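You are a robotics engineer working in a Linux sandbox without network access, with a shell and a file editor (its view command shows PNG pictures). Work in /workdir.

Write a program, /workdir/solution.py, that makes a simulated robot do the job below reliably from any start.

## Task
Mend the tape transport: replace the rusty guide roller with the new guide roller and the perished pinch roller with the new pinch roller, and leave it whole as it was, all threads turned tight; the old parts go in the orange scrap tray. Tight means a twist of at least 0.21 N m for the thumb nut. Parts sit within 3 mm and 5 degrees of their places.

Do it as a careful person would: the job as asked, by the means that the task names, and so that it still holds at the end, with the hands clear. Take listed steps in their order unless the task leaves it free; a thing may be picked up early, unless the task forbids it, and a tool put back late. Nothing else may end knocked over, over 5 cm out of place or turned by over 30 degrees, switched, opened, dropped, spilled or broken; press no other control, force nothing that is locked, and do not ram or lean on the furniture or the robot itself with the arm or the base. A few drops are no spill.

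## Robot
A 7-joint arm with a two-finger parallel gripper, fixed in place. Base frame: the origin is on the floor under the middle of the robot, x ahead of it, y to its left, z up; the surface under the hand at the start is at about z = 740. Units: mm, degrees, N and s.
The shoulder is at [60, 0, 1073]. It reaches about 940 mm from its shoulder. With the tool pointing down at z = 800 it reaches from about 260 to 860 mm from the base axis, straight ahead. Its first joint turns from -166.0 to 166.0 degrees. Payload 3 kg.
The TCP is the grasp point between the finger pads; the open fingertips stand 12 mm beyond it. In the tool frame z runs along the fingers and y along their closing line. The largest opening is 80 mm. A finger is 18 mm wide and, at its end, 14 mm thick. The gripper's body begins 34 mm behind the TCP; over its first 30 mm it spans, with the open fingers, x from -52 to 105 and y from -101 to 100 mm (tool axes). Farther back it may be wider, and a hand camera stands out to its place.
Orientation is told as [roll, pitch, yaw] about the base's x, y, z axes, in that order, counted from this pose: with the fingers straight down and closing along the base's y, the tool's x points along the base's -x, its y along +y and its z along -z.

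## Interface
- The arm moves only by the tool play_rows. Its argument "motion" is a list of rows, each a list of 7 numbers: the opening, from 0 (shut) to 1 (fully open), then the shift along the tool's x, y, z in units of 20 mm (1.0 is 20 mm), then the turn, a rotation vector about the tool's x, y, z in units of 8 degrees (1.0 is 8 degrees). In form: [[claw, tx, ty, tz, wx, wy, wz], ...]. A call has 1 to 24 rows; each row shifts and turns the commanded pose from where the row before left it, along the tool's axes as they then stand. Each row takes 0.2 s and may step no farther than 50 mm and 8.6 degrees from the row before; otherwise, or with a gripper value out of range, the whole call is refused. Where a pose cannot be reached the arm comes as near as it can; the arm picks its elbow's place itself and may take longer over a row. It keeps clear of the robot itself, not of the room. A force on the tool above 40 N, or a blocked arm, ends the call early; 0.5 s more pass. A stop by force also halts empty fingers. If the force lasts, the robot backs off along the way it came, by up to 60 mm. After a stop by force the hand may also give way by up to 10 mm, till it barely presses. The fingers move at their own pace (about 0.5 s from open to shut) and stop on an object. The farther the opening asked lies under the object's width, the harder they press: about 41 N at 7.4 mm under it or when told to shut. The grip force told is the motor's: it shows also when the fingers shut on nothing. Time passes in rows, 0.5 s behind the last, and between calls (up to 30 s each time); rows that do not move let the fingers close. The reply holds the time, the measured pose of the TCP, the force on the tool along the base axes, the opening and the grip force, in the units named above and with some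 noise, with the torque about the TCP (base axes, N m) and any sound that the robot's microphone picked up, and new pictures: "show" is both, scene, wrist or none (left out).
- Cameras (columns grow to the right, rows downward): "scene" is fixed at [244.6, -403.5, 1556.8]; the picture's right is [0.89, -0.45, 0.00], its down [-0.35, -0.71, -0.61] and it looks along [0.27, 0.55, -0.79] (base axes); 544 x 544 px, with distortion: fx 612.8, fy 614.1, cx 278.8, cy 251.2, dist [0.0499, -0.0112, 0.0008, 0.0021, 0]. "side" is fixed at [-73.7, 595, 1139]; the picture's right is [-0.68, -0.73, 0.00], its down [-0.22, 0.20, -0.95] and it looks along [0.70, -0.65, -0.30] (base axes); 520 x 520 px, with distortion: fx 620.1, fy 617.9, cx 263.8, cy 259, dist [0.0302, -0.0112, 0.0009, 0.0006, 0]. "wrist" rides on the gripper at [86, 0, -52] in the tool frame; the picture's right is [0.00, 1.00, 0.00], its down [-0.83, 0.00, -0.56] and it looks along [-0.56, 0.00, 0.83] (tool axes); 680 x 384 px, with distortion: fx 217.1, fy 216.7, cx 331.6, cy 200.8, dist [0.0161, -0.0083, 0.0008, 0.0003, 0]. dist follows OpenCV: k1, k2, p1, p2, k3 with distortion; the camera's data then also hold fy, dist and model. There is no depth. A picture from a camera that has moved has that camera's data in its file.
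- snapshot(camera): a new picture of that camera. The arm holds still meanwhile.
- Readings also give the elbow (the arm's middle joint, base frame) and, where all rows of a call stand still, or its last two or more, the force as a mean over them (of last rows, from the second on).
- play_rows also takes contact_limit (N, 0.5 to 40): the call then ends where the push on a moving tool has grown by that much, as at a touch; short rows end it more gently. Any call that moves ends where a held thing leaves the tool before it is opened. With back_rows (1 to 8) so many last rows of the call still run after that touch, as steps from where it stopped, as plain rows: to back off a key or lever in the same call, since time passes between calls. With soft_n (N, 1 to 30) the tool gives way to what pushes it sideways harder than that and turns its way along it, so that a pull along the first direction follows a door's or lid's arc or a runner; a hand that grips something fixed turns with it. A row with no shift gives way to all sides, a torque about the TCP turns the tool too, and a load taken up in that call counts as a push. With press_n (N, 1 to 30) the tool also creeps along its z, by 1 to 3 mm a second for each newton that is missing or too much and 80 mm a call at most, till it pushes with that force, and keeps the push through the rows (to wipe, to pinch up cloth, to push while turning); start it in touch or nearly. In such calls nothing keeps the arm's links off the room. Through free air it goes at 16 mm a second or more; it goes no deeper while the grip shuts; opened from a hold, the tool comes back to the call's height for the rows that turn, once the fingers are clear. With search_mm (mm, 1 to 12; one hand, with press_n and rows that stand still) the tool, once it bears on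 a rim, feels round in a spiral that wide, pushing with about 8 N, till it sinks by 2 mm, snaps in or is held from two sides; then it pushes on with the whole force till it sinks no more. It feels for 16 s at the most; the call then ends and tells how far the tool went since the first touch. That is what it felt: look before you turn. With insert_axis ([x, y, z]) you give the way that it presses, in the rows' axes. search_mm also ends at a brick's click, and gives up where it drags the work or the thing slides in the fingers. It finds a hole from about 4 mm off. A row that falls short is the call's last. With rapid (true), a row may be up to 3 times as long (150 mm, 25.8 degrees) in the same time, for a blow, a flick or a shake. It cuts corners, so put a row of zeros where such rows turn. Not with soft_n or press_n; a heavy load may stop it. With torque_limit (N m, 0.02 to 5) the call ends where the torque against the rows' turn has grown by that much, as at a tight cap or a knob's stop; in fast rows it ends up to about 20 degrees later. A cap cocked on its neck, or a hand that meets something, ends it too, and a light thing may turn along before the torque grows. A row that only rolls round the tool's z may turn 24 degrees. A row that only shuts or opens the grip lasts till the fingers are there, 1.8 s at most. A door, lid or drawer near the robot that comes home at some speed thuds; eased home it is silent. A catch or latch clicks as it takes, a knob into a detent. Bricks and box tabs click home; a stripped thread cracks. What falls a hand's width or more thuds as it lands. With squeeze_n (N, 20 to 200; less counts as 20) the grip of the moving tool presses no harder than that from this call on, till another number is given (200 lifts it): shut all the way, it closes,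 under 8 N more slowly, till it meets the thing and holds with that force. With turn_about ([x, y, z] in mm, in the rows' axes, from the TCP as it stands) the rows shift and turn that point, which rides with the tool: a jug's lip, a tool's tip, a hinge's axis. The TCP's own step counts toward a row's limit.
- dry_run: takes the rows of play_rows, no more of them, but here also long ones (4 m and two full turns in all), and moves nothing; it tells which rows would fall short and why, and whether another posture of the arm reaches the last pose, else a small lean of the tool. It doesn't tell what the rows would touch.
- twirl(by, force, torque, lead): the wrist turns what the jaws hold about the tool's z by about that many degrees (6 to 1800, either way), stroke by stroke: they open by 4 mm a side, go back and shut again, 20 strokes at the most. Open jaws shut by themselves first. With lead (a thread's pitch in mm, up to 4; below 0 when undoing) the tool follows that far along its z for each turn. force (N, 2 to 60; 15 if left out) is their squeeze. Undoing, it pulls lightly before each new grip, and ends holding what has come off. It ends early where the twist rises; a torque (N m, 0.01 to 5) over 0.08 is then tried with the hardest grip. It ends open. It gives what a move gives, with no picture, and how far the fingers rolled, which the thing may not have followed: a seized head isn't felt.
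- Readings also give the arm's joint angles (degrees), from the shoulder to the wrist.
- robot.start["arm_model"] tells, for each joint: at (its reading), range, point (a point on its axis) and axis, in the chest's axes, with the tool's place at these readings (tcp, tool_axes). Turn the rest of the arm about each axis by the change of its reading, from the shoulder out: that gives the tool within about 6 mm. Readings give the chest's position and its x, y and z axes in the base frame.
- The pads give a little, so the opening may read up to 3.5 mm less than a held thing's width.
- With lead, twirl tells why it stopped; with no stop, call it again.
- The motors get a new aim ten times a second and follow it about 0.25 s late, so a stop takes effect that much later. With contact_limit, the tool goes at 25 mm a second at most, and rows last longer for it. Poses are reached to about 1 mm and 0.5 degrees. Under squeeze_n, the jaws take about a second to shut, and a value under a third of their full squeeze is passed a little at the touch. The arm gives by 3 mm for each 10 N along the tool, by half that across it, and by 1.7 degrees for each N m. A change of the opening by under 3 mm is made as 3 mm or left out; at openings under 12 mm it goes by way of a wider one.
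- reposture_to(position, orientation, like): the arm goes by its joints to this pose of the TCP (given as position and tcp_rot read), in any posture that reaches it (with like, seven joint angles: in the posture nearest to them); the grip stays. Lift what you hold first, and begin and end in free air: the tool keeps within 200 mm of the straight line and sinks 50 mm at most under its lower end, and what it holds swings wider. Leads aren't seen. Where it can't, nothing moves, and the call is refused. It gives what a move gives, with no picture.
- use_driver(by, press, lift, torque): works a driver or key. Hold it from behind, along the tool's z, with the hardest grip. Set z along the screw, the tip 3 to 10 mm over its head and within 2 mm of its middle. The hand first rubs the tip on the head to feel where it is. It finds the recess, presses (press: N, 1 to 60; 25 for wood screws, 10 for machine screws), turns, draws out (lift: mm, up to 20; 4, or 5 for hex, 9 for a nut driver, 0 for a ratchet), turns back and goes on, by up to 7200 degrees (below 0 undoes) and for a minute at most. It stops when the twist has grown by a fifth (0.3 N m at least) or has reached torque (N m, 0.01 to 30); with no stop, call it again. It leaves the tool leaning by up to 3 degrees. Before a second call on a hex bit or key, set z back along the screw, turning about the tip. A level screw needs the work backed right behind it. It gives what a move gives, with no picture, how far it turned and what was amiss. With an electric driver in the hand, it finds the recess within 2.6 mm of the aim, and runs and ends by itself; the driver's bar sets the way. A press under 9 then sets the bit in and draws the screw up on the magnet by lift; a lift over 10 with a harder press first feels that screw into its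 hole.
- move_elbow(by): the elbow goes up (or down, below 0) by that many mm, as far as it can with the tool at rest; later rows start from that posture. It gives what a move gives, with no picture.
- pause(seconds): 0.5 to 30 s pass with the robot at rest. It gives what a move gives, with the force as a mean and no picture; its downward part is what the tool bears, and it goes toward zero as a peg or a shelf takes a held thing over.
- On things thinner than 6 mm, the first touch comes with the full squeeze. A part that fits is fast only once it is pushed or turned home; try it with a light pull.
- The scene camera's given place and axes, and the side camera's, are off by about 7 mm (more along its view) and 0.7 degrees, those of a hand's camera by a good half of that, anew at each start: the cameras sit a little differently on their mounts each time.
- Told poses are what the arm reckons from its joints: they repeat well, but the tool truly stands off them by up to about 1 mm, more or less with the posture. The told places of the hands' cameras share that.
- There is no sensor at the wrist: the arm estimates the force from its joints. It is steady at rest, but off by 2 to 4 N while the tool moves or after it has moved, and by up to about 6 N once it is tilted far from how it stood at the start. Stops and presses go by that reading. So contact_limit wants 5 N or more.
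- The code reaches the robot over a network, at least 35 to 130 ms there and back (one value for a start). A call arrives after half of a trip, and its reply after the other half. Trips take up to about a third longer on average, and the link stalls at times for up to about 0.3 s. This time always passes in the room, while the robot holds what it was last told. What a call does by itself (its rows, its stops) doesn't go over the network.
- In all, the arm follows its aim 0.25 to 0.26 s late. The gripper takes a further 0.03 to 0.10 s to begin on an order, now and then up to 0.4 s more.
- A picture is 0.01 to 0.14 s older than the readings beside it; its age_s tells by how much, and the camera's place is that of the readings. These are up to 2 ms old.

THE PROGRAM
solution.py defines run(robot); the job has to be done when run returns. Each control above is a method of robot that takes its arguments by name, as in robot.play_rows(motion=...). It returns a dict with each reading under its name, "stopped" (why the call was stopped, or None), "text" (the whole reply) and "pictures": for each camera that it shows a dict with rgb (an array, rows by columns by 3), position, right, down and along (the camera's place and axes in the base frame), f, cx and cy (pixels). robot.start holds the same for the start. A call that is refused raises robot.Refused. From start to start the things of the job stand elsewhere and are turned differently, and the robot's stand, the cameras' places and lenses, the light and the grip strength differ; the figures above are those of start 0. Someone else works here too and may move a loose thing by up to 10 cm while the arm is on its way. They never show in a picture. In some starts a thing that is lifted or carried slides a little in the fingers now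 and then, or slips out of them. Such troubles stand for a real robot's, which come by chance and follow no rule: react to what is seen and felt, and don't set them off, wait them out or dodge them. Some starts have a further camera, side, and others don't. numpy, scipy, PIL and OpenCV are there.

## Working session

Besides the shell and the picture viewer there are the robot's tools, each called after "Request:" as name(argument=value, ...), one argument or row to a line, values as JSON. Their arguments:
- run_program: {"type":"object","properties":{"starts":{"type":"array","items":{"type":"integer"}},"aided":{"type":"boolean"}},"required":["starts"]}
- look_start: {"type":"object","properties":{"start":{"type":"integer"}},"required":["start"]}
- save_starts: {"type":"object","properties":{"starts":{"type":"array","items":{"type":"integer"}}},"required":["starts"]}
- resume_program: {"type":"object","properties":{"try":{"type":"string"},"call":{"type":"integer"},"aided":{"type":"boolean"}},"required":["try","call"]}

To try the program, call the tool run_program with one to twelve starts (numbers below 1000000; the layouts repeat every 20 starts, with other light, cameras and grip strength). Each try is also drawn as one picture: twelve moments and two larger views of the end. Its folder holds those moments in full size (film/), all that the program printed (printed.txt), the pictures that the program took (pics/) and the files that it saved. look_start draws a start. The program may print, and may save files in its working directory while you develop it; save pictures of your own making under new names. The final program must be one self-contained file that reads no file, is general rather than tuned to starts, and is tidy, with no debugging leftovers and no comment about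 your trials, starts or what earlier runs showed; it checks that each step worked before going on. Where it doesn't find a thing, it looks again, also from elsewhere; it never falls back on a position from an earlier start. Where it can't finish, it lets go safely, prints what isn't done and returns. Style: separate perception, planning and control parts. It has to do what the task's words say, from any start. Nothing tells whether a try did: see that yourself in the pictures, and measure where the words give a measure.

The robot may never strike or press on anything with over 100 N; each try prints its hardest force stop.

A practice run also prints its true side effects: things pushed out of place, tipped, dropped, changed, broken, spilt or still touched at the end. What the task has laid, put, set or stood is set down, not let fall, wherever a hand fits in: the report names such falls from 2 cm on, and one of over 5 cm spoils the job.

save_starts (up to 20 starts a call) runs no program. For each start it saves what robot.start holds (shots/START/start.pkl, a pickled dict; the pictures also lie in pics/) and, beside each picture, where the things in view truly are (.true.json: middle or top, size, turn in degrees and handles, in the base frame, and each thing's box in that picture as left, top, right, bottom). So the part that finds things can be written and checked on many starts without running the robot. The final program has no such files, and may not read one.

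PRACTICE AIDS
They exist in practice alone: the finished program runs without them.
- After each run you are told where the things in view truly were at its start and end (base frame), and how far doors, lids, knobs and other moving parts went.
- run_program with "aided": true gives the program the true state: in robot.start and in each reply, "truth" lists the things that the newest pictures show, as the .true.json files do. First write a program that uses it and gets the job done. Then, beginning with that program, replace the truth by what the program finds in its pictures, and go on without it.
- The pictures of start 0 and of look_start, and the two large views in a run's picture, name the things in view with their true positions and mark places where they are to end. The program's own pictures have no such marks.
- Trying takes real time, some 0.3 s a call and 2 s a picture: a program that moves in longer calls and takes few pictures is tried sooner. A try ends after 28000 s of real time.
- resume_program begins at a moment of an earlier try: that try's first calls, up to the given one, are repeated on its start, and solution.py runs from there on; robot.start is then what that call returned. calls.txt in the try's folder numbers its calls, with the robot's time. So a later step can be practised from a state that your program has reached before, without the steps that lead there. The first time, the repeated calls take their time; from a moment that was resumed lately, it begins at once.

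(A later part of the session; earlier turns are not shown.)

```bash
cd /workdir && cat src/40_view.py src/45_fit.py src/47_find.py
```

```text
# ======================================================================================
# Perception
# ======================================================================================

# Colour weights that give each cue's contrast, indexed by the cue.
CUE_WEIGHTS = np.array([[0, 0, 0], [0, 0, 0], [-0.33, -0.34, -0.33], [0.8, -0.5, -0.3],
                        [0.45, 0.3, -0.75]], np.float32)
DIRECTIONS = 12


def sample(image, pixels):
    """Bilinear samples of an image at an array of pixels."""
    flat = np.asarray(pixels, np.float32).reshape(-1, 2)
    padded = np.concatenate([flat, np.zeros((1024 - len(flat) % 1024, 2), np.float32)])
    values = cv2.remap(image, padded.reshape(-1, 1024, 2), None, cv2.INTER_LINEAR,
                       borderMode=cv2.BORDER_REPLICATE)
    values = values.reshape(-1, *image.shape[2:])[:len(flat)]
    return values.reshape(*np.shape(pixels)[:-1], *image.shape[2:])


class View:
    """A picture with its camera."""

    def __init__(self, picture, correction=None):
        axes = np.array([picture["right"], picture["down"], picture["along"]], float).T
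        self.told = frame(picture["position"], Rotation.from_matrix(axes).as_matrix())
        self.pose = self.told if correction is None else self.told @ correction
        self.focal = np.array([picture["f"], picture.get("fy", picture["f"])], float)
        self.centre = np.array([picture["cx"], picture["cy"]], float)
        self.lens = np.array(picture.get("dist", np.zeros(5)), float)
        self.image = cv2.GaussianBlur(np.asarray(picture["rgb"], np.float32), (0, 0), 0.6)
        self.size = np.array(self.image.shape[1::-1])
        self.in_front = []      # (shape, pose, margin) of things that hide part of the picture

    @property
    def eye(self):
        return self.pose[:3, 3]

    def relative_to(self, origin):
        """The same view with everything told in another frame."""
        view, back = copy(self), inverse(origin)
        view.pose = back @ self.pose
        view.in_front = [(shape, back @ pose, margin) for shape, pose, margin in self.in_front]
        return view

    @property
    def tool(self):
        """For the hand's camera: where the tool stood."""
        return self.told @ inverse(CAMERA_MOUNT)

    def pixels(self, points):
        """Where points, given in the camera's own frame, show."""
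        depth = np.maximum(points[..., 2], 1.0)
        x, y = points[..., 0] / depth, points[..., 1] / depth
        k1, k2, p1, p2, k3 = self.lens
        r2 = np.minimum(x * x + y * y, 4.0)
        radial = 1 + r2 * (k1 + r2 * (k2 + r2 * k3))
        bent = np.stack([x * radial + 2 * p1 * x * y + p2 * (r2 + 2 * x * x),
                         y * radial + p1 * (r2 + 2 * y * y) + 2 * p2 * x * y], -1)
        return bent * self.focal + self.centre

    def project(self, points):
        return self.pixels(place(inverse(self.pose), points))

    def cast(self, pixels, height):
        """Where the lines of sight through pixels meet a level plane; NaN where they miss it."""
        flat = cv2.undistortPoints(((pixels - self.centre) / self.focal).reshape(-1, 1, 2),
                                   np.eye(3), self.lens).reshape(-1, 2)
        rays = np.column_stack([flat, np.ones(len(flat))]) @ self.pose[:3, :3].T
        fall = np.where(rays[:, 2] < -0.05, rays[:, 2], np.nan)
        return self.eye + rays * ((height - self.eye[2]) / fall)[:, None]

    def scale_at(self, point):
        """Pixels per mm at a point."""
        return self.focal[0] / max(place(inverse(self.pose), point)[2], 20.0)

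    def shows(self, points, margin=2):
        """Whether points lie before the camera and within the picture."""
        local = place(inverse(self.pose), points)
        return (local[..., 2] > 20) & self.contains(self.pixels(local), margin)

    def contains(self, pixels, margin=2):
        return ((pixels >= margin) & (pixels <= self.size - 1 - margin)).all(-1)

    def hides(self, points, owner=None):
        """Which points are behind a known thing other than the one they belong to."""
        hit = np.zeros(len(points), bool)
        for shape, pose, margin in self.in_front:
            if shape is not owner:
                back = inverse(pose)
                hit |= shape.blocks(place(back, points), place(back, self.eye), margin)
        return hit

    def visible_edges(self, shape, pose, screened=True):
        """The shape's edge samples in sight, with their pixels and pixel normals."""
        edges = shape.edges(place(inverse(pose), self.eye))
        index = np.flatnonzero(edges.facing)
        if screened:
            index = index[~self.hides(place(pose, edges.points[index]), shape)]
        edges = Edges(*(column[index] for column in edges))
        at, ahead, beside = self.project(place(pose, np.stack(
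            [edges.points, edges.points + 0.2 * edges.tangents, edges.points + 0.2 * edges.outward])))
        normals = unit(ahead - at)[:, ::-1] * [1, -1]
        normals *= np.where(((beside - at) * normals).sum(1) < 0, -1, 1)[:, None]
        keep = self.shows(place(pose, edges.points), 4 if screened else -40)
        return Edges(*(column[keep] for column in edges)), at[keep], normals[keep]

    def find_edges(self, at, normals, cues, reach):
        """Offset along each normal to the best nearby edge, and that edge's contrast."""
        steps = np.arange(-np.ceil(reach) - 1, np.ceil(reach) + 1.1, 0.5)
        line = at[:, None] + steps[None, :, None] * normals[:, None]
        sideways = (normals[:, ::-1] * [1, -1])[:, None]
        profile = sum(sample(self.image, line + k * sideways) for k in (-1, 0, 1)) / 3
        fall = profile[:, :-2] - profile[:, 2:]
        contrast = np.where((cues <= ANY)[:, None], np.linalg.norm(fall, axis=2) / np.sqrt(3),
                            (fall * CUE_WEIGHTS[cues][:, None]).sum(2))
        before, middle, after = contrast[:, :-2], contrast[:, 1:-1], contrast[:, 2:]
        offsets = steps[2:-2]
        merit = np.where((middle >= before) & (middle >= after), np.sqrt(np.maximum(middle, 0)), 0)
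        merit = merit * np.exp(-0.5 * (offsets / (0.8 * reach)) ** 2)
        best = (np.arange(len(at)), merit.argmax(1))
        bend = np.minimum(before[best] - 2 * middle[best] + after[best], -1e-6)
        fine = np.clip(0.25 * (before[best] - after[best]) / bend, -0.25, 0.25)
        return offsets[best[1]] + fine, np.where(merit[best] > 0, middle[best], 0)

    @cached_property
    def colours(self):
        """For each pixel: brightness, and red and blue against green, all as logarithms."""
        logs = np.log(self.image + 6.0)
        return np.dstack([logs.mean(2), logs[..., 0] - logs[..., 1], logs[..., 2] - logs[..., 1]])

    @cached_property
    def edge_maps(self):
        """For each of some directions, how clearly an edge runs across it close to each pixel."""
        across, down = (cv2.Sobel(self.image, cv2.CV_32F, *order, scale=0.25) for order in ((1, 0), (0, 1)))
        xx, xy, yy = ((a * b).mean(2) for a, b in ((across, across), (across, down), (down, down)))
        clear = (xx + yy) / (xx + yy + 80.0)
        direction = 0.5 * np.arctan2(2 * xy, xx - yy)
        maps = [clear * np.cos(direction - np.float32(np.pi * k / DIRECTIONS)) ** 8
                for k in range(DIRECTIONS)]
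        return np.stack([cv2.GaussianBlur(cv2.dilate(one, None), (0, 0), 0.8) for one in maps])


Sighting = namedtuple("Sighting", "pose score")


def clearest(sightings):
    """The best of some sightings, which may be None."""
    return max(filter(None, sightings), key=lambda one: one.score, default=None)


def align(pairs, poses_for, spread, reaches):
    """Find the values at which shapes lie on the edges in their pictures.

    pairs holds (view, shape); poses_for(values) gives a pose for each pair; spread tells how far
    each value is expected to be from zero; reaches are the search widths of the rounds in pixels.
    """
    spread = np.maximum(spread, 1e-4)
    values = np.zeros(len(spread))
    for reach in reaches:
        matches = []
        for (view, shape), pose in zip(pairs, poses_for(values)):
            edges, at, normals = view.visible_edges(shape, pose)
            offsets, contrast = view.find_edges(at, normals, edges.cue, reach)
            matches.append((view, edges.points, at + offsets[:, None] * normals,
                            normals * (contrast / np.hypot(contrast, 8.0))[:, None]))

        def misses(trial):
            return np.concatenate([((view.project(place(pose, points)) - found) * normals).sum(1)
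                                   for (view, points, found, normals), pose
                                   in zip(matches, poses_for(trial))])

        miss = misses(values)
        slopes = np.stack([(misses(values + step) - miss) / 0.01 for step in 0.01 * np.eye(len(values))], 1)
        change = np.zeros(len(values))
        for tolerance in (0.6 * reach, 0.4 * reach, 0.3 * reach):
            weights = 1 / (1 + ((miss + slopes @ change) / tolerance) ** 2) ** 2
            change = -np.linalg.solve(slopes.T @ (slopes * weights[:, None]) + np.diag(spread ** -2),
                                      slopes.T @ (weights * miss) + values / spread ** 2)
        values = values + change
    return values


def refine(shape, pose, view, spread, reaches=(3, 2.5, 2, 1.5, 1.5)):
    return nudged(pose, align([(view, shape)], lambda values: [nudged(pose, values)], spread, reaches))


def is_made_of(colours, material):
    low, high = np.array(material, np.float32).T
    return ((colours >= low) & (colours <= high)).all(-1)


def edge_weights(edges):
    return np.where(edges.cue == CREASE, 0.3, 1.0)


def edge_support(view, shape, pose):
    """The share of the shape's outline that the picture confirms."""
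    edges, at, normals = view.visible_edges(shape, pose)
    offsets, contrast = view.find_edges(at, normals, edges.cue, 2.0)
    found = contrast ** 2 / (contrast ** 2 + 25) * np.exp(-0.5 * (offsets / 0.8) ** 2)
    weights = edge_weights(edges)
    whole = edge_weights(view.visible_edges(shape, pose, screened=False)[0]).sum()
    return float(found @ weights / max(weights.sum(), 0.5 * whole, 20.0))


def visible_share(view, shape, pose):
    """How much of the outline that faces the camera is in the picture and not behind something."""
    eye = place(inverse(pose), view.eye)
    return len(view.visible_edges(shape, pose)[1]) / max(shape.edges(eye).facing.sum(), 1)


def colour_support(view, shape, pose):
    """The share of the shape's visible surface that has its material's colour, or may have it under glare."""
    right = [np.ones(1)]
    for material, points in shape.patches(place(inverse(pose), view.eye)):
        points = place(pose, points)
        points = points[view.shows(points) & ~view.hides(points, shape)]
        colours = sample(view.colours, view.project(points))
        washed_out = is_made_of(colours * [1, 1.6, 1.6], material) | is_made_of(colours * [1, 2.6, 2.6], material)
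        glare = 0.8 * washed_out * (colours[:, 0] > 4.6) + 0.7 * (colours[:, 0] > 5.4)
        right.append(np.minimum(is_made_of(colours, material) + glare, 1))
    return float(np.concatenate(right).mean())


def judge(shape, pose, view):
    return Sighting(pose, edge_support(view, shape, pose) * (0.2 + 0.8 * colour_support(view, shape, pose)))


def best_shift(view, shape, pose, shifts, screened=False):
    """Try the shape at many shifts from a pose; return the one that suits the edges best."""
    edges, _, normals = view.visible_edges(shape, pose, screened)
    if len(normals) < 12:
        return Sighting(pose, 0.0)
    some = slice(None, None, 1 + len(normals) // 250)
    points, normals = place(pose, edges.points[some]), normals[some]
    weights = edge_weights(edges)[some]
    direction = np.rint(np.arctan2(normals[:, 1], normals[:, 0]) / np.pi * DIRECTIONS).astype(int) % DIRECTIONS
    pixels = np.rint(view.project(points + shifts[:, None])).astype(int)
    x, y = np.moveaxis(np.clip(pixels, 0, view.size - 1), -1, 0)
    scores = (view.edge_maps[direction, y, x] * view.contains(pixels, 1)) @ weights / weights.sum()
    return Sighting(shifted(pose, shifts[scores.argmax()]), float(scores.max()))


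def lattice(reaches, step):
    """Shifts up to the given reaches along x, y and z."""
    spans = [step * np.arange(-int(reach / step), int(reach / step) + 1) for reach in reaches]
    return np.stack(np.meshgrid(*spans), -1).reshape(-1, 3)


def best_of(shape, guesses, view, spread, count, admits=lambda shape, pose, view: True):
    """Refine the most promising of some rough sightings; return the best one, if any."""
    tried, best = [], None
    for guess in sorted(guesses, key=lambda one: -one.score):
        if sum(flat_distance(guess.pose[:3, 3], pose[:3, 3]) < 15 for pose in tried) >= max(4, count // 3):
            continue
        if not admits(shape, guess.pose, view):
            continue
        tried.append(guess.pose)
        sighting = judge(shape, refine(shape, guess.pose, view, spread), view)
        if (best is None or sighting.score > best.score) and admits(shape, sighting.pose, view):
            best = sighting
        if len(tried) == count:
            break
    return best


FREE = (6, 6, 6, 12, 12, 12)        # how freely a loose part is fitted: mm, then degrees
LEVEL = (6, 6, 1, 0, 0, 3)          # the same for a thing that stands on the table
SURE = 0.45                         # the least score of a sighting that is believed
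FAINT = 0.3                         # the same where something else speaks for it, too


def coloured_blobs(view, material, height, least, most):
    """The middles of patches of a colour whose area, in square mm at that height, is in a range."""
    mask = cv2.morphologyEx(is_made_of(view.colours, material).astype(np.uint8), cv2.MORPH_OPEN, np.ones((3, 3)))
    count, labels = cv2.connectedComponents(cv2.dilate(mask, np.ones((5, 5))))
    middles = []
    for label in range(1, count):
        pixels = np.argwhere((labels == label) & (mask > 0))[:, ::-1].astype(float)
        points = view.cast(pixels, height)
        if len(pixels) >= 25 and not np.isnan(points).any():
            middle = points.mean(0)
            if least <= len(pixels) / view.scale_at(middle) ** 2 <= most:
                middles.append(view.project(middle))
    return middles


def likely_cells(view, part, middle, reach):
    """Pixels, some 20 mm apart, round which the picture has both the part's colour and edges."""
    cells = middle + lattice((reach, reach, 0), 20.0)
    cells = cells[(np.linalg.norm(cells - middle, axis=1) <= reach + 10) & view.shows(cells, 8)]
    cells = cells[~view.hides(cells + 30 * UP, part.shape)]
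    around = view.project(cells[:, None] + lattice((14, 14, 0), 2.0))
    share = is_made_of(sample(view.colours, around), part.material).mean(1)
    edges = sample(view.edge_maps.max(0), around).mean(1)
    return list(view.project(cells[(share > 0.15) & (edges > 0.12)]))


def rough_sightings(shape, view, pixels, stances, reach):
    """The best shift near each of some pixels, for each stance given as (rotation, height)."""
    guesses = []
    for pixel in pixels:
        for rotation, height in stances:
            position = view.cast(pixel, height)[0]
            if not np.isnan(position).any():
                shifts = lattice((reach, reach, 0), max(1.8 / view.scale_at(position), reach / 10))
                guesses.append(best_shift(view, shape, frame(position, rotation), shifts))
    return guesses


def is_plausible(shape, pose, view):
    """Whether a thing at that pose would be mostly in sight, and not sunk into another."""
    points = place(pose, shape.hull)
    return visible_share(view, shape, pose) > 0.55 and all(
        (other.distance(place(inverse(at), points)) < -1.8).mean() < 0.05
        for other, at, _ in view.in_front if other is not shape)


def find_assembly(view, table):
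    """Look for the whole transport by its red bridge."""
    guesses = []
    for pixel in coloured_blobs(view, RED, table + PLATE_HEIGHT + 45, 300, 4000):
        bridge = view.cast(pixel, table + PLATE_HEIGHT + 45)[0]
        shifts = lattice((36, 36, 0), max(3.0, 2.0 / view.scale_at(bridge)))
        for yaw in range(0, 360, 4):
            pose = frame(bridge, about_z(yaw)) @ frame([-POST[0], -POST[1], -45])
            guesses.append(best_shift(view, ASSEMBLY, pose, shifts))
    return best_of(ASSEMBLY, guesses, view, (8, 8, 8, 1, 1, 3), 6)


def track_level_thing(shape, pose, view, reach=6.0):
    """Fit a thing that stands on the table near the pose at which it was last seen."""
    guess = best_shift(view, shape, pose, lattice((reach, reach, 0), 1.0), screened=True)
    return judge(shape, refine(shape, guess.pose, view, LEVEL), view)


def find_plate(pose, view):
    """Look for the plate, whatever is on it, in a wide area round a former pose."""
    shifts = lattice((130, 130, 0), 3.0)
    guesses = [best_shift(view, PLATE, nudged(pose, np.r_[0, 0, 0, 0, 0, yaw]), shifts) for yaw in range(-45, 46, 3)]
    return best_of(PLATE, guesses, view, LEVEL, 5)


def find_level_thing(shape, view, table):
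    """Look for the tray or the board anywhere in the picture."""
    half = shape.bounds[1][2] / 2
    pixels = [view.project(view.cast(pixel, table + half)[0] - half * UP)
              for pixel in coloured_blobs(view, shape.solids[0].material, table + half, 3000, 40000)]
    stances = [(about_z(yaw), table) for yaw in range(0, 180, 5)]
    return best_of(shape, rough_sightings(shape, view, pixels, stances, 30), view, LEVEL, 4)


def resting_stances(part, floors):
    """Ways in which a part may stand, lean or lie on floors of the given heights."""
    if part.round:
        tilts = (0, 25, 55, 90) if part.reversible else (0, 30, 65, 100, 145, 180)
        rotations = [about_z(yaw) @ turn([tilt, 0, 0]) for tilt in tilts
                     for yaw in range(0, 360, 45 if 0 < tilt < 180 else 360)]
    else:
        rotations = [about_z(yaw) @ turn([tilt, 0, 0]) for tilt in (0, 90) for yaw in range(0, 180, 5)]
    return [(rotation, floor - part.shape.underside(frame(rotation=rotation)))
            for floor in floors for rotation in rotations]


def polished(part, sighting, view):
    """Try fits from other tilts near a sighting, and keep the best."""
    if sighting is None:
        return None
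    pose = upright(part, sighting.pose)
    starts = [level(pose)]
    starts += [nudged(pose, np.r_[0, 0, 0, 14 * heading(way)]) for way in range(0, 360, 90)]
    shifts = lattice((3, 3, 3), 1.0)
    fits = [refine(part.shape, best_shift(view, part.shape, start, shifts, screened=True).pose, view, FREE)
            for start in starts]
    best = clearest([sighting] + [judge(part.shape, fit, view) for fit in fits])
    return best._replace(pose=upright(part, best.pose))


def track_part(part, pose, view):
    """Fit a part near the pose at which it is expected."""
    guess = best_shift(view, part.shape, pose, lattice((7, 7, 3), 1.0), screened=True)
    return polished(part, judge(part.shape, refine(part.shape, guess.pose, view, FREE), view), view)


def track_on_pin(part, seat, view):
    """Fit a part on its pin, at whatever height."""
    rises = np.arange(-1.0, part.pin_top - part.seat[2, 3] + part.height / 2, 0.5)
    guess = best_shift(view, part.shape, seat, np.outer(rises, UP), screened=True)
    spread = (0.7, 0.7, 3, 0.5, 0.5, 1)
    return clearest(judge(part.shape, refine(part.shape, start, view, spread), view) for start in (seat, guess.pose))


def rested(part, sighting, view, floors):
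    """The sighting laid flat on one of some floors, if the picture allows that."""
    pose = sighting.pose
    top = max((side * pose[:3, k] for k in ((2,) if part.round else (1, 2)) for side in (-1, 1)),
              key=lambda axis: axis[2])
    flat = frame(pose[:3, 3], turn_onto(top, UP) @ pose[:3, :3])
    gap = min((floor - part.shape.underside(flat) for floor in floors), key=abs)
    if angle_between(top, UP) > 14 or abs(gap) > 7:
        return sighting
    sight = pose[:3, 3] - view.eye
    flat = refine(part.shape, shifted(flat, sight * gap / sight[2]), view, (3, 3, 0.1, 0, 0, 3))
    flat = judge(part.shape, flat, view)
    return flat if flat.score > 0.88 * sighting.score else sighting


def find_part(part, view, middle, reach, floors):
    """Look for a loose part, however it lies, within reach of a point."""
    if part.round:
        pixels = likely_cells(view, part, np.array([*middle[:2], floors[0] + part.height / 2]), reach)
    else:
        pixels = [pixel for pixel in coloured_blobs(view, part.material, floors[0], 300, 8000)
                  if flat_distance(view.cast(pixel, floors[0])[0], middle) < reach + 60]
    guesses = rough_sightings(part.shape, view, pixels, resting_stances(part, floors), 11 if part.round else 30)
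    return polished(part, best_of(part.shape, guesses, view, FREE, 12, is_plausible), view)


def squared(part, held):
    """A pose in the tool's frame, centred between the pads and turned as their faces would leave it."""
    closing = np.array([0.0, 1.0, 0.0])
    if part.round:
        normal = unit(closing - (closing @ held[:3, 2]) * held[:3, 2])
    else:
        normal = max((side * held[:3, k] for k in (1, 2) for side in (-1, 1)), key=lambda axis: axis @ closing)
    return frame(held[:3, 3] * [1, 0, 1], turn_onto(normal, closing) @ held[:3, :3])


def find_held(part, view, expected):
    """How a part sits in the fingers, in the tool's frame."""
    view = view.relative_to(view.tool)
    shifts = lattice((9, 0, 9), 0.75)
    guesses = [best_shift(view, part.shape, nudged(squared(part, expected), np.r_[0, 0, 0, 0, pitch, 0]),
                          shifts, screened=True) for pitch in (0, -4, 4, -9, 9, -16, 16, -25, 25, -36, 36)]
    return best_of(part.shape, guesses, view, (3, 0.7, 3, 3, 6, 2), 4)


def anchored(seen, gripped):
    """A picture tells a held part's distance poorly; unless it has slid, the grip tells that better."""
    sight = unit(seen[:3, 3] - CAMERA_MOUNT[:3, 3])
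    change = seen[:3, 3] - gripped[:3, 3]
    depth = change @ sight
    stayed = np.linalg.norm(change - depth * sight) < 1.0 and abs(depth) < 2.5
    return shifted(seen, -(0.6 if stayed else 0.1) * depth * sight)


def calibrate(views, plate, opening):
    """From pictures of the transport: how the hand's camera is off its told place, and the plate's pose."""
    def seen_at(view, pose, values):
        return view.told @ inverse(nudged(np.eye(4), values[:6])) @ inverse(view.told) @ pose

    def plate_at(values):
        return nudged(plate, np.r_[values[6:9], 0, 0, values[9]])

    fits = [refine(ASSEMBLY, best_shift(view, ASSEMBLY, plate, lattice((18, 18, 18), 1.8), screened=True).pose,
                   view, (5, 5, 5, 1, 1, 1), (4, 3, 2, 2, 1.5)) for view in views]
    corners = lattice((80, 80, 0), 80.0)
    spread = np.array([5, 5, 5, 0.5, 0.5, 0.5, 20, 20, 10, 5])

    def mismatch(values):
        return np.concatenate([(place(seen_at(view, plate_at(values), values), corners) - place(fit, corners)).ravel()
                               for view, fit in zip(views, fits)] + [values / spread])

    rough = least_squares(mismatch, np.zeros(10), loss="soft_l1").x
    bare = [copy(view) for view in views]
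    for view in bare:
        view.in_front = []
    pads = pad_shape(opening)
    # Only the pads tell a camera that sits lower on the hand from a plate that lies higher.
    lower = np.r_[CAMERA_MOUNT[2, :3], 0, 0, 0, 0, 0, -1, 0]
    rough = max((rough + drop * lower for drop in np.arange(-16, 16, 0.6)),
                key=lambda values: sum(edge_support(view, pads, seen_at(view, view.tool, values)) for view in bare))
    pairs = [(view, ASSEMBLY) for view in views] + [(view, pads) for view in bare]

    def poses_for(change):
        values = rough + change
        return ([seen_at(view, plate_at(values), values) for view in views]
                + [seen_at(view, view.tool, values) for view in views])

    change = align(pairs, poses_for, spread, (4, 3, 2, 2, 1.5, 1.5))
    support = [edge_support(view, shape, pose) for (view, shape), pose in zip(pairs, poses_for(change))]
    score = min(min(support[:len(views)]), np.mean(support[len(views):]))
    return nudged(np.eye(4), (rough + change)[:6]), Sighting(plate_at(rough + change), score)


class BareTable:
    """A map of where the table top has been seen to be bare."""
    STEP, REACH = 5.0, 450.0

    def __init__(self, plate, view):
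        span = np.arange(-self.REACH, self.REACH + 1, self.STEP)
        grid = np.stack(np.meshgrid(span, span, [-PLATE_HEIGHT], indexing="ij"), -1)[:, :, 0]
        self.plate, self.cells = plate, place(plate, grid)
        beyond = np.maximum(np.abs(grid[..., 0]) - 120, np.abs(grid[..., 1]) - 75)
        around = self.cells[(beyond > 15) & (beyond < 60) & view.shows(self.cells)]
        self.colour = np.median(sample(view.colours, view.project(around)), axis=0)
        self.bare = np.zeros(grid.shape[:2], bool)
        self.rooms = np.zeros(grid.shape[:2])

    def add(self, view):
        alike = (np.abs(sample(view.colours, view.project(self.cells)) - self.colour) < (0.6, 0.07, 0.09)).all(-1)
        self.bare |= alike & view.shows(self.cells) & (np.linalg.norm(self.cells - view.eye, axis=-1) < 520)
        even = cv2.medianBlur(self.bare.astype(np.uint8), 3)
        self.rooms = self.STEP * cv2.distanceTransform(np.pad(even, 1), cv2.DIST_L2, 5)[1:-1, 1:-1]

    def room(self, points):
        """How far points are from anything that isn't bare table."""
        index = np.rint((place(inverse(self.plate), points)[:, :2] + self.REACH) / self.STEP).astype(int)
        return self.rooms[tuple(np.clip(index, 0, len(self.rooms) - 1).T)]

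    def spots(self, room):
        return self.cells[::3, ::3][self.rooms[::3, ::3] >= room]
```

```bash
cd /workdir && cat src/50_scene.py src/55_eyes.py
```

```text
class Scene:
    """Where the things on the table are believed to be."""

    def __init__(self, plate):
        self.table = plate[2, 3] - PLATE_HEIGHT
        self.poses = {PLATE: plate, LEAFLET: plate}
        self.lost = {}          # for parts whose place is in doubt: where they were last known to be
        self.blocked = []       # tool poses that the hand couldn't get to in the present step
        self.tightened = False  # whether the nut was felt to be tight since it was put back
        for part in (OLD_GUIDE, OLD_PINCH, BRIDGE, NUT):
            self.poses[part.shape] = self.seat(part)

    @property
    def plate(self):
        return self.poses[PLATE]

    def seat(self, part):
        return self.plate @ part.seat

    def move(self, shape, pose):
        """Note a thing's new pose; parts on the plate or in the tray go along with these."""
        if shape in (PLATE, TRAY) and shape in self.poses:
            step = pose @ inverse(self.poses[shape])
            for part in PARTS:
                if self.is_over(part, shape):
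                    self.poses[part.shape] = step @ self.poses[part.shape]
        self.poses[shape] = pose

    def lose(self, part):
        self.lost.setdefault(part, self.poses.pop(part.shape)[:3, 3])

    def is_over(self, part, shape, margin=0.0):
        """Whether the part's middle lies within the thing's outline, widened by a margin."""
        if part.shape not in self.poses or shape not in self.poses:
            return False
        middle = place(inverse(self.poses[shape]), self.poses[part.shape][:3, 3])
        return bool((np.abs(middle[:2]) < shape.bounds[1][:2] + margin).all())

    def floors(self, point, reach):
        """The heights of the level faces within reach of a point."""
        heights = {PLATE: PLATE_HEIGHT, BOARD: BOARD_HEIGHT, TRAY: TRAY_FLOOR}
        return [self.table] + [self.table + heights[shape] for shape in self.supports_near(point, reach)]

    def supports_near(self, point, reach):
        return [shape for shape in SUPPORTS if shape in self.poses
                and (np.abs(place(inverse(self.poses[shape]), point)[:2]) < shape.bounds[1][:2] + reach).all()]

    def off_seat(self, part):
        """How far a part is from its seat: sideways, upward and by turn."""
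        pose = upright(part, inverse(self.seat(part)) @ self.poses[part.shape])
        spin = 0.0 if part.round else abs(wrap(2 * bearing(pose[:3, 0]))) / 2
        return float(np.hypot(*pose[:2, 3])), float(pose[2, 3]), max(tilt_of(pose), spin)

    def is_on_pin(self, part):
        sideways, upward, turned = self.off_seat(part)
        return sideways < 3.5 and turned < 10 and part.seat[2, 3] + upward - part.height / 2 < part.pin_top + 1

    def is_seated(self, part):
        sideways, upward, turned = self.off_seat(part)
        return sideways < 2.5 and abs(upward) < 2.2 and turned < 5

    def is_tight(self, part):
        return self.tightened and self.is_seated(part)

    def is_scrapped(self, part):
        return self.is_over(part, TRAY, -12.0) and self.poses[part.shape][2, 3] < self.table + 36

    def leaves_room(self, part):
        """Whether a part lies in the tray, and so far to one side that another fits in."""
        if not self.is_scrapped(part):
            return False
        x, y = np.abs(place(inverse(self.poses[TRAY]), self.poses[part.shape][:3, 3])[:2])
        return x + 0.5 * y > 20

    def is_set_aside(self, part):
        return not self.is_over(part, PLATE, 12.0)


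class Eyes:
    """Takes pictures with the hand's camera, and brings the scene up to date with the newest one."""

    def __init__(self, robot, arm):
        self.robot, self.arm = robot, arm
        self.scene = self.correction = self.newest = None

    def take(self, camera, correction=None):
        return View(self.robot.snapshot(camera=camera)["pictures"][camera], correction)

    def look(self):
        self.newest = self.take("wrist", self.correction)

    @property
    def view(self):
        """The newest picture, with everything that is known to hide parts of it."""
        view, arm = self.newest, self.arm
        view.in_front = [(shape, pose, -0.5 if shape in SUPPORTS else 1.5) for shape, pose in self.scene.poses.items()]
        view.in_front.append((finger_shape(arm.opening), view.tool, 1.5))
        if arm.part is not None:
            view.in_front.append((arm.part.shape, view.tool @ arm.held, 1.5))
        return view

    def believe(self, shape, sighting, least):
        """Note where a thing is, if it was seen clearly enough."""
        if sighting is None or sighting.score < least:
            return False
        self.scene.move(shape, sighting.pose)
        return True

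    def check_support(self, shape):
        """Find the plate, the tray or the board; return whether the picture shows it."""
        scene, view, least = self.scene, self.view, FAINT if shape is BOARD else SURE
        if shape in scene.poses and self.believe(shape, track_level_thing(shape, scene.poses[shape], view), least):
            return True
        view.in_front = [(other, *rest) for other, *rest in view.in_front
                         if not any(other is part.shape and scene.is_over(part, shape) for part in PARTS)]
        found = find_plate(scene.plate, view) if shape is PLATE else find_level_thing(shape, view, scene.table)
        return self.believe(shape, found, least)

    def check_part(self, part):
        """Find a part where it is believed to be; return whether the picture shows it there."""
        scene, view = self.scene, self.view
        expected = scene.poses[part.shape]
        sighting = track_part(part, expected, view)
        sighting = rested(part, sighting, view, scene.floors(sighting.pose[:3, 3], 15))
        if scene.is_on_pin(part):
            pinned = track_on_pin(part, scene.seat(part), view)
            if pinned.score > 0.75 * sighting.score:
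                return self.believe(part.shape, pinned, FAINT)
        foreseen = part not in scene.lost and np.linalg.norm(difference(sighting.pose, expected)[:3]) < 3
        return self.believe(part.shape, sighting, FAINT if foreseen else SURE)

    def search(self, part, middle, reach, least=SURE):
        """Find a part anywhere within reach of a point; it counts as lost until a second picture bears that out."""
        scene, view = self.scene, self.view
        sighting = find_part(part, view, middle, reach, scene.floors(middle, reach))
        if PLATE in scene.supports_near(middle, 20):
            sighting = clearest([sighting, track_on_pin(part, scene.seat(part), view),
                                 find_part(part, view, scene.plate[:3, 3], 100, scene.plate[2, 3] + np.array(LEDGES))])
        return self.believe(part.shape, sighting, least)

    def check_around(self, point, handled):
        """Make sure of the things that the hand comes near to at a point; return the supports that are missing."""
        scene = self.scene
        missing = [shape for shape in scene.supports_near(point, 45) if not self.check_support(shape)]
        for part in PARTS:
            pose = scene.poses.get(part.shape)
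            if part is handled or pose is None or scene.is_on_pin(part) or flat_distance(pose[:3, 3], point) > 75:
                continue
            if visible_share(self.view, part.shape, pose) > 0.8 and not self.check_part(part):
                scene.lose(part)
                self.search(part, pose[:3, 3], 110)
        return missing

    def check_held(self):
        """Measure how the part sits in the fingers; return whether the picture shows that."""
        sighting = find_held(self.arm.part, self.view, self.arm.held)
        if sighting.score >= FAINT:
            self.arm.held = anchored(sighting.pose, self.arm.gripped)
        return sighting.score >= FAINT
```

```bash
cd /workdir && cat src/60_plan.py src/70_arm.py
```

```text
# ======================================================================================
# Planning
# ======================================================================================

YAW_WINDOW = (-100.0, 190.0)    # the hand's yaws, counted from its bearing, that the wrist takes freely
NEAREST, FARTHEST = 330.0, 800.0
TRAVEL_GAP = 14.0               # how far the hand and its load pass from other things
TRAVEL_HEIGHT = 34.0            # and how far above the table
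FINGER_PLAY = 10.0              # how much wider than a part the fingers open
MOST_SKEW = 9.0                 # a part that sits more askew in the fingers is taken afresh
STROKE_START, STROKE = -80.0, 240.0     # the yaw from which the nut is undone, and by how much at a time
STROKE_LEAD = PITCH * STROKE / 360
ATTEMPTS = 10


class Obstacles:
    """The things of a scene, other than the one that is handled, as a cloud of points."""

    def __init__(self, scene, handled=None):
        self.table, self.blocked = scene.table, scene.blocked
        self.points = np.concatenate([place(pose, shape.hull) for shape, pose in scene.poses.items()
                                      if shape is not handled])

    def gap(self, shape, pose, most=20.0):
        """The distance from a shape to the nearest thing, the table apart."""
        local = place(inverse(pose), self.points)
        low, high = shape.bounds
        near = local[((local > low - most) & (local < high + most)).all(1)]
        return float(shape.distance(near).min(initial=most))

    def crowding(self, tool, opening):
        """A cost for how tightly the hand is hemmed in, or was stopped before; infinite where it doesn't fit."""
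        stopped = sum(max(1 - flat_distance(tool[:3, 3], other[:3, 3]) / 45, 0)
                      * (40 + 25 * (tool[:3, 1] @ other[:3, 1]) ** 2 + 10 * (tool[:3, 1] @ other[:3, 1]))
                      for other in self.blocked)
        if hand_shape(opening).underside(tool) > self.table + 0.9:
            for margin, cost in ((9, 0.0), (6, 8.0), (4, 25.0), (2, 70.0)):
                if self.gap(hand_shape(opening, margin), tool, 2.0) > 0.7:
                    return cost + stopped
        return np.inf

    def lowest_clear(self, tool, loads, height):
        """The least height, from the given one up, at which the tool's loads may travel."""
        def raised_to(z):
            return [(shape, raised(tool, z - tool[2, 3]) @ offset) for shape, offset in loads]

        lowest = min(shape.underside(pose) for shape, pose in raised_to(height))
        height += max(0.0, self.table + TRAVEL_HEIGHT - lowest)
        while min(self.gap(shape, pose) for shape, pose in raised_to(height)) < TRAVEL_GAP:
            height += 4.0
        return height


def wound_yaw(tool):
    """The tool's yaw, counted the way that the wrist is wound."""
    middle = bearing(tool[:3, 3]) + np.mean(YAW_WINDOW)
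    return middle + wrap(yaw_of(tool) - middle)


def yaw_cost(tool, present):
    """A cost for the wrist's turn to a pose; infinite outside its window."""
    yaw = wound_yaw(tool)
    within = YAW_WINDOW[0] <= yaw - bearing(tool[:3, 3]) <= YAW_WINDOW[1]
    return 0.04 * abs(yaw - wound_yaw(present)) if within else np.inf


def cheapest(options, extra_cost, usable):
    """The best of some (cost, tool pose) options that is usable, with an extra cost added to each."""
    waiting = sorted((option for option in options if np.isfinite(option[0])), key=lambda option: -option[0])
    priced = []
    while waiting or priced:
        if priced and (not waiting or priced[-1][0] <= waiting[-1][0]):
            tool = priced.pop()[1]
            if usable(tool):
                return tool
        else:
            cost, tool = waiting.pop()
            cost += extra_cost(tool)
            if np.isfinite(cost):
                priced = sorted(priced + [(cost, tool)], key=lambda option: -option[0])
    return None


def sweep(start, goal, step):
    """Poses from start to goal, both included, that wind the wrist the way that it can go."""
    def numbers(tool):
        lean = turn_vector(about_z(-yaw_of(tool)) @ tool[:3, :3] @ TOOL_DOWN)
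        return np.r_[tool[:3, 3], lean, wound_yaw(tool)]

    first, last = numbers(start), numbers(goal)
    change = last - first
    count = int(np.ceil(max(np.linalg.norm(change[:3]) / step, np.linalg.norm(change[3:]) / 15, 1)))
    return [frame(row[:3], about_z(row[6]) @ turn(row[3:6]) @ TOOL_DOWN) for row in np.linspace(first, last, count + 1)]


def plan_route(start, goal, loads, obstacles):
    """Corners of a way from start to goal: straight up, over whatever is between, and straight down."""
    poses = sweep(start, goal, 20.0)
    clear = [obstacles.lowest_clear(pose, loads, pose[2, 3]) for pose in poses]
    lifts = [height - pose[2, 3] for pose, height in zip(poses, clear)]
    needs = [height if lift > 0 else -np.inf for height, lift in zip(clear, lifts)]
    route = [raised(pose, max(clear[k], *needs[max(k - 1, 0):k + 2]) - pose[2, 3]) for k, pose in enumerate(poses)]
    return route + [goal]


def viewpoint(point, height, yaw):
    """A tool pose above a point, drawn into the arm's reach; the yaw is counted from its bearing."""
    reach = np.clip(np.hypot(*point[:2]), NEAREST + 30, FARTHEST - 40 - 0.3 * height)
    return tool_pose(reach * heading(bearing(point)) + (point[2] + height) * UP, bearing(point) + yaw)


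def looking_yaws(present):
    """The hand's present yaw, counted from its bearing, and one that looks from another side."""
    yaw = float(np.clip(wound_yaw(present) - bearing(present[:3, 3]), *YAW_WINDOW))
    return yaw, yaw + (90 if yaw < np.mean(YAW_WINDOW) else -90)


def sweep_poses(start):
    """High poses from which the whole table can be searched."""
    height = max(start[2, 3], TABLE + 330)
    return [tool_pose(450 * heading(way) + height * UP, way) for way in (bearing(start[:3, 3]), 0, 45, 80, -45, -80)]


def search_poses(point, scene):
    """(middle, tool pose) pairs for a search that starts over a point and widens to the whole workplace."""
    point = np.array([*point[:2], scene.table])
    around = [place(scene.plate, [x, y, -PLATE_HEIGHT]) for x in (-330, -110, 110, 330) for y in (-120, 70)]
    around.sort(key=lambda middle: flat_distance(middle, point))
    stops = [(point, yaw) for yaw in (0, 90, 175, -90)] + [(middle, yaw) for yaw in (0, 120) for middle in around]
    return [(middle, viewpoint(middle, 150, yaw)) for middle, yaw in stops]


def opening_for(part):
    return part.width + FINGER_PLAY


def grasp_options(part, pose, present, pitches):
    """Tool poses that would take a part, with a cost for how badly it would then sit in the fingers."""
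    if part.round:
        axis = pose[:3, 2] if tilt_of(pose) > 5 else UP
        top = axis * np.sign(axis[2] + 1e-9)
        yaws = list(range(0, 360, 10)) + [bearing(axis), bearing(axis) + 180]
        points = [(0.0, pose[:3, 3] + part.grip_height * top)]
    else:
        axis = max((side * pose[:3, k] for k in (1, 2) for side in (-1, 1)), key=lambda one: one[2])
        axis = axis if angle_between(axis, UP) > 2.5 else UP
        yaws = [bearing(pose[:3, 0]), bearing(pose[:3, 0]) + 180]
        points = [(1.5 * abs(x), pose[:3, 3] + part.grip_height * axis + x * pose[:3, 0]) for x in range(-48, 49, 8)]
    for yaw in yaws:
        ahead, across, up = about_z(-yaw) @ axis
        roll, lean = abs(np.degrees(np.arcsin(across))), np.degrees(np.arctan2(ahead, up))
        if roll > (14 if part.round else 50):
            continue
        for pitch in {*pitches} | {np.clip(lean, -35, 35) * share for share in (1 / 3, 2 / 3, 1)}:
            skew = wrap(2 * (pitch - lean)) / 2 if part.reversible else wrap(pitch - lean)
            unrightable = min(abs(wrap(skew + turns - 22)) for turns in ((0, 180) if part.reversible else (0,))) - 30
            cost = (6 * roll + 0.5 * abs(pitch) + min(2 * abs(skew), 30) + 40 * (abs(skew) > MOST_SKEW - 2)
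                    + 2 * max(unrightable, 0))
            for offside, point in points:
                for lift in (0, 1, 2, 4, 6):
                    tool = tool_pose(point + lift * UP, yaw, pitch)
                    yield cost + offside + lift * 100 / part.height + yaw_cost(tool, present), tool


def plan_grasp(part, scene, present, usable):
    """A tool pose and an opening for taking a part; in a tight spot the hand slants more and opens less."""
    obstacles, pose = Obstacles(scene, part.shape), scene.poses[part.shape]
    on_edge = not part.round and abs(tilt_of(pose) - 90) < 15
    snug = (part.height + 2 if on_edge else part.width) + 4
    for opening, pitches in ((opening_for(part), (0, -8, -14)), (snug, range(-21, 43, 7))):
        grasp = cheapest(grasp_options(part, pose, present, pitches), partial(obstacles.crowding, opening=opening), usable)
        if grasp is not None:
            break
    return grasp, opening


def skew_of(part, held):
    """By how much a held part's bore is off the tool's axis."""
    return angle_between(upright(part, held, -UP)[:3, 2], -UP)


def straightened(part, held):
    """A held part's pose without a skew too small to measure well; the mouth of its bore stays put."""
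    held = upright(part, held, -UP)
    if skew_of(part, held) > (2.0 if part.round else 0.8):
        return held
    mouth = frame([0, 0, -part.height / 2])
    return frame((held @ mouth)[:3, 3], turn_onto(held[:3, 2], -UP) @ held[:3, :3]) @ inverse(mouth)


def seating_pose(part, held, scene, yaw):
    """The tool pose, at about that yaw, that has the held part on its seat."""
    back = inverse(straightened(part, held))
    spin = wrap(yaw - yaw_of(scene.seat(part) @ back))
    return scene.seat(part) @ frame(rotation=about_z(spin if part.round else 180 * round(spin / 180))) @ back


def plan_seating(part, held, scene, present, usable, yaws):
    obstacles = Obstacles(scene, part.shape)
    tools = [seating_pose(part, held, scene, yaw) for yaw in yaws]
    return cheapest([(yaw_cost(tool, present), tool) for tool in tools],
                    lambda tool: obstacles.crowding(tool, opening_for(part)), usable)


def righting_lean(part, held):
    """The tool's lean, at yaw 0, in which a held part is best let go so as to come to rest upright."""
    def cost(lean):
        tool = frame(rotation=turn(lean) @ TOOL_DOWN)
        tilt = tilt_of(upright(part, tool @ held))
        drop = part.shape.underside(tool @ held) - hand_shape(opening_for(part), 2).underside(tool) + 1
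        return 3 * max(tilt - 25, 0) + 0.2 * tilt + 0.1 * np.abs(lean).sum() + max(drop, 0) + 1e3 * (drop > 17)

    leans = [(0, pitch, 0) for pitch in range(-18, 70, 3)] + [(roll, 0, 0) for roll in range(-42, 43, 6)]
    return turn(min(leans, key=cost))


def standing_pose(part, held, rotation, spot):
    """The tool pose that has the held part over a spot, as low as the part and the hand allow."""
    tool = frame(spot - rotation @ held[:3, 3], rotation)
    lowest = min(part.shape.underside(tool @ held), hand_shape(opening_for(part)).underside(tool) - 1.0)
    return raised(tool, spot[2] - lowest)


def plan_standing(part, held, lean, spots, scene, present, usable, spot_cost):
    """Where to stand a held part, among some (cost, spot) options."""
    obstacles = Obstacles(scene, part.shape)
    options = []
    for yaw in bearing(scene.plate[:3, 0]) + np.arange(0, 360, 15):
        tool = standing_pose(part, held, about_z(yaw) @ lean @ TOOL_DOWN, np.zeros(3))
        options += [(cost + yaw_cost(shifted(tool, spot), present), shifted(tool, spot)) for cost, spot in spots]

    def extra_cost(tool):
        pose = tool @ held
        cost = spot_cost(pose)
        if not np.isfinite(cost) or obstacles.gap(part.shape, raised(pose, 7.0), 8.0) < 4:
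            return np.inf
        return cost + obstacles.crowding(tool, opening_for(part))

    return cheapest(options, extra_cost, usable)


def plan_setting_aside(part, held, scene, table, present, usable):
    """Stand a part on bare table, away from the table's edges and from other things."""
    spots = [(0.15 * flat_distance(spot, present[:3, 3]), spot) for spot in table.spots(25 + part.width / 2)
             if NEAREST + 10 < np.hypot(*spot[:2]) < FARTHEST - 80]
    spots = sorted(spots, key=lambda option: option[0])[:250]

    others = np.array([pose[:3, 3] for pose in scene.poses.values()])

    def spot_cost(pose):
        room = table.room(place(pose, part.shape.hull[::5])).min()
        nearest = part.shape.distance(place(inverse(pose), others)).min()
        return 1.5 * max(45 - room, 0) + max(55 - nearest, 0) if room >= 20 else np.inf

    return plan_standing(part, held, righting_lean(part, held), spots, scene, present, usable, spot_cost)


def plan_scrapping(part, held, scene, present, usable):
    """Stand a roller toward one end of the tray, which leaves room for the other."""
    spots = [(2 * max(30 - abs(x), 0) + 0.3 * abs(y), place(scene.poses[TRAY], [x, y, TRAY_FLOOR]))
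             for x in range(-36, 37, 6) for y in range(-24, 25, 8)]
    others = [scene.poses[old.shape][:3, 3] for old in (OLD_GUIDE, OLD_PINCH)
              if old is not part and scene.is_scrapped(old)]

    def spot_cost(pose):
        return sum(2 * max(55 - flat_distance(pose[:3, 3], other), 0) for other in others)

    return plan_standing(part, held, np.eye(3), spots, scene, present, usable, spot_cost)


# ======================================================================================
# Control
# ======================================================================================

SQUEEZE = 40.0      # on the nut the pads slip at this grip before the thread is harmed
TOUCH = 8.0         # the push that counts as a touch


class Mishap(Exception):
    """A step didn't go as planned, and may be tried again."""


class Dropped(Mishap):
    """The part that was held is no longer in the fingers."""


class Stuck(Exception):
    """The job can't be finished."""


def row_between(start, goal, claw):
    step = inverse(start) @ goal
    return [round(float(value), 6) for value in (claw, *(step[:3, 3] / 20), *(turn_vector(step[:3, :3]) / 8))]


class Arm:
    """Moves the tool through poses, and keeps track of its commanded pose and of what it holds."""

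    def __init__(self, robot):
        self.robot, self.reply = robot, robot.start
        self.aim = self.pose
        self.claw = min(1.0, self.opening / FULL_OPENING)
        self.part = None        # the part in the fingers
        self.gripped = None     # its pose in the tool's frame when it was taken
        self.held = None        # and as last seen

    @property
    def pose(self):
        rotation = Rotation.from_euler("xyz", self.reply["tcp_rot"], degrees=True).as_matrix()
        return frame(self.reply["position"], rotation @ TOOL_DOWN)

    @property
    def opening(self):
        return self.reply["grip_width"]

    def follow(self, poses, **limits):
        """Play a row to each pose; return whether the end was reached without a stop."""
        for first in range(0, len(poses), 24):
            chunk = [self.aim] + poses[first:first + 24]
            rows = [row_between(a, b, self.claw) for a, b in zip(chunk, chunk[1:])]
            self.reply = self.robot.play_rows(motion=rows, squeeze_n=SQUEEZE, **limits)
            reason = self.reply["stopped"] or ""
            stopped = reason or np.linalg.norm(self.pose[:3, 3] - chunk[-1][:3, 3]) > 8
            self.aim = self.pose if stopped else chunk[-1]
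            if self.part is not None and (self.opening < 3 or "left the tool" in reason):
                raise Dropped(f"the {self.part.name} left the fingers")
            if stopped:
                return False
        return True

    def pass_through(self, corners, step):
        """Move freely through some poses, with a halt wherever the way bends sharply."""
        poses, last, way = [], self.aim, np.zeros(3)
        for corner in corners:
            shift = corner[:3, 3] - last[:3, 3]
            if np.linalg.norm(shift) > 4:
                if way.any() and angle_between(way, shift) > 50:
                    poses.append(last)
                way = shift
            poses += straight(last, corner, step)
            last = corner
        if not self.follow(poses):
            raise Mishap("the arm was stopped on its way")

    def shift(self, step):
        self.pass_through([shifted(self.aim, step)], 15.0)

    def feel(self, height, step=4.0, touch=TOUCH):
        """Move straight up or down by a height, or until a touch; return whether nothing was touched."""
        return self.follow(straight(self.aim, raised(self.aim, height), step), contact_limit=touch)

    def feel_round(self):
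        """Press down lightly, feeling round for the hole while the load bears on a rim."""
        self.follow([self.aim] * 2, press_n=TOUCH, search_mm=2.5)
        self.aim = self.pose

    def home_in(self, goal, actual):
        """Take out most of the error between where the tool was seen to be and its goal."""
        self.aim = nudged(self.aim, 0.75 * difference(actual, self.aim))
        self.pass_through([goal], 10.0)

    def settle(self, goal):
        """Make up for it if the arm has stopped short of a pose."""
        for _ in range(2):
            error = difference(self.pose, goal)
            if np.linalg.norm(error[:3]) < 1.0 and np.linalg.norm(error[3:]) < 0.7:
                break
            self.home_in(goal, self.pose)

    def roll(self, angle, lift, **limits):
        """Turn about the tool's own axis by a yaw, rising by lift on the way."""
        count = int(np.ceil(abs(angle) / 23.5))
        poses = [self.aim @ frame([0, 0, -lift * share], about_z(-angle * share))
                 for share in np.arange(1, count + 1) / count]
        return self.follow(poses, **limits)

    def twist_on(self):
        """Turn a small step the way that tightens a thread under the hand; return the torque that is read then."""
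        self.follow([self.aim @ frame(rotation=about_z(5.0))] * 2)
        return self.reply["torque"][2]

    def open(self, opening):
        self.part = self.held = None
        self.claw = min(1.0, opening / FULL_OPENING)
        if abs(self.opening - opening) > 2:
            self.follow([self.aim])

    def shut(self):
        self.claw = 0.0
        self.follow([self.aim])

    def hold(self, part, held):
        self.part, self.gripped, self.held = part, held, held

    def reaches(self, goal):
        """Whether the arm can go to a pose from where it is."""
        if tilt_of(goal) > 178 and NEAREST < np.hypot(*goal[:2, 3]) < FARTHEST - 40:
            return True
        above = [raised(pose, 50.0) for pose in sweep(self.aim, goal, 60.0)]
        poses = [self.aim] + above[::1 + len(above) // 20] + [above[-1], goal]
        reply = self.robot.dry_run(motion=[row_between(a, b, self.claw) for a, b in zip(poses, poses[1:])])
        return "short" not in reply["text"]
```

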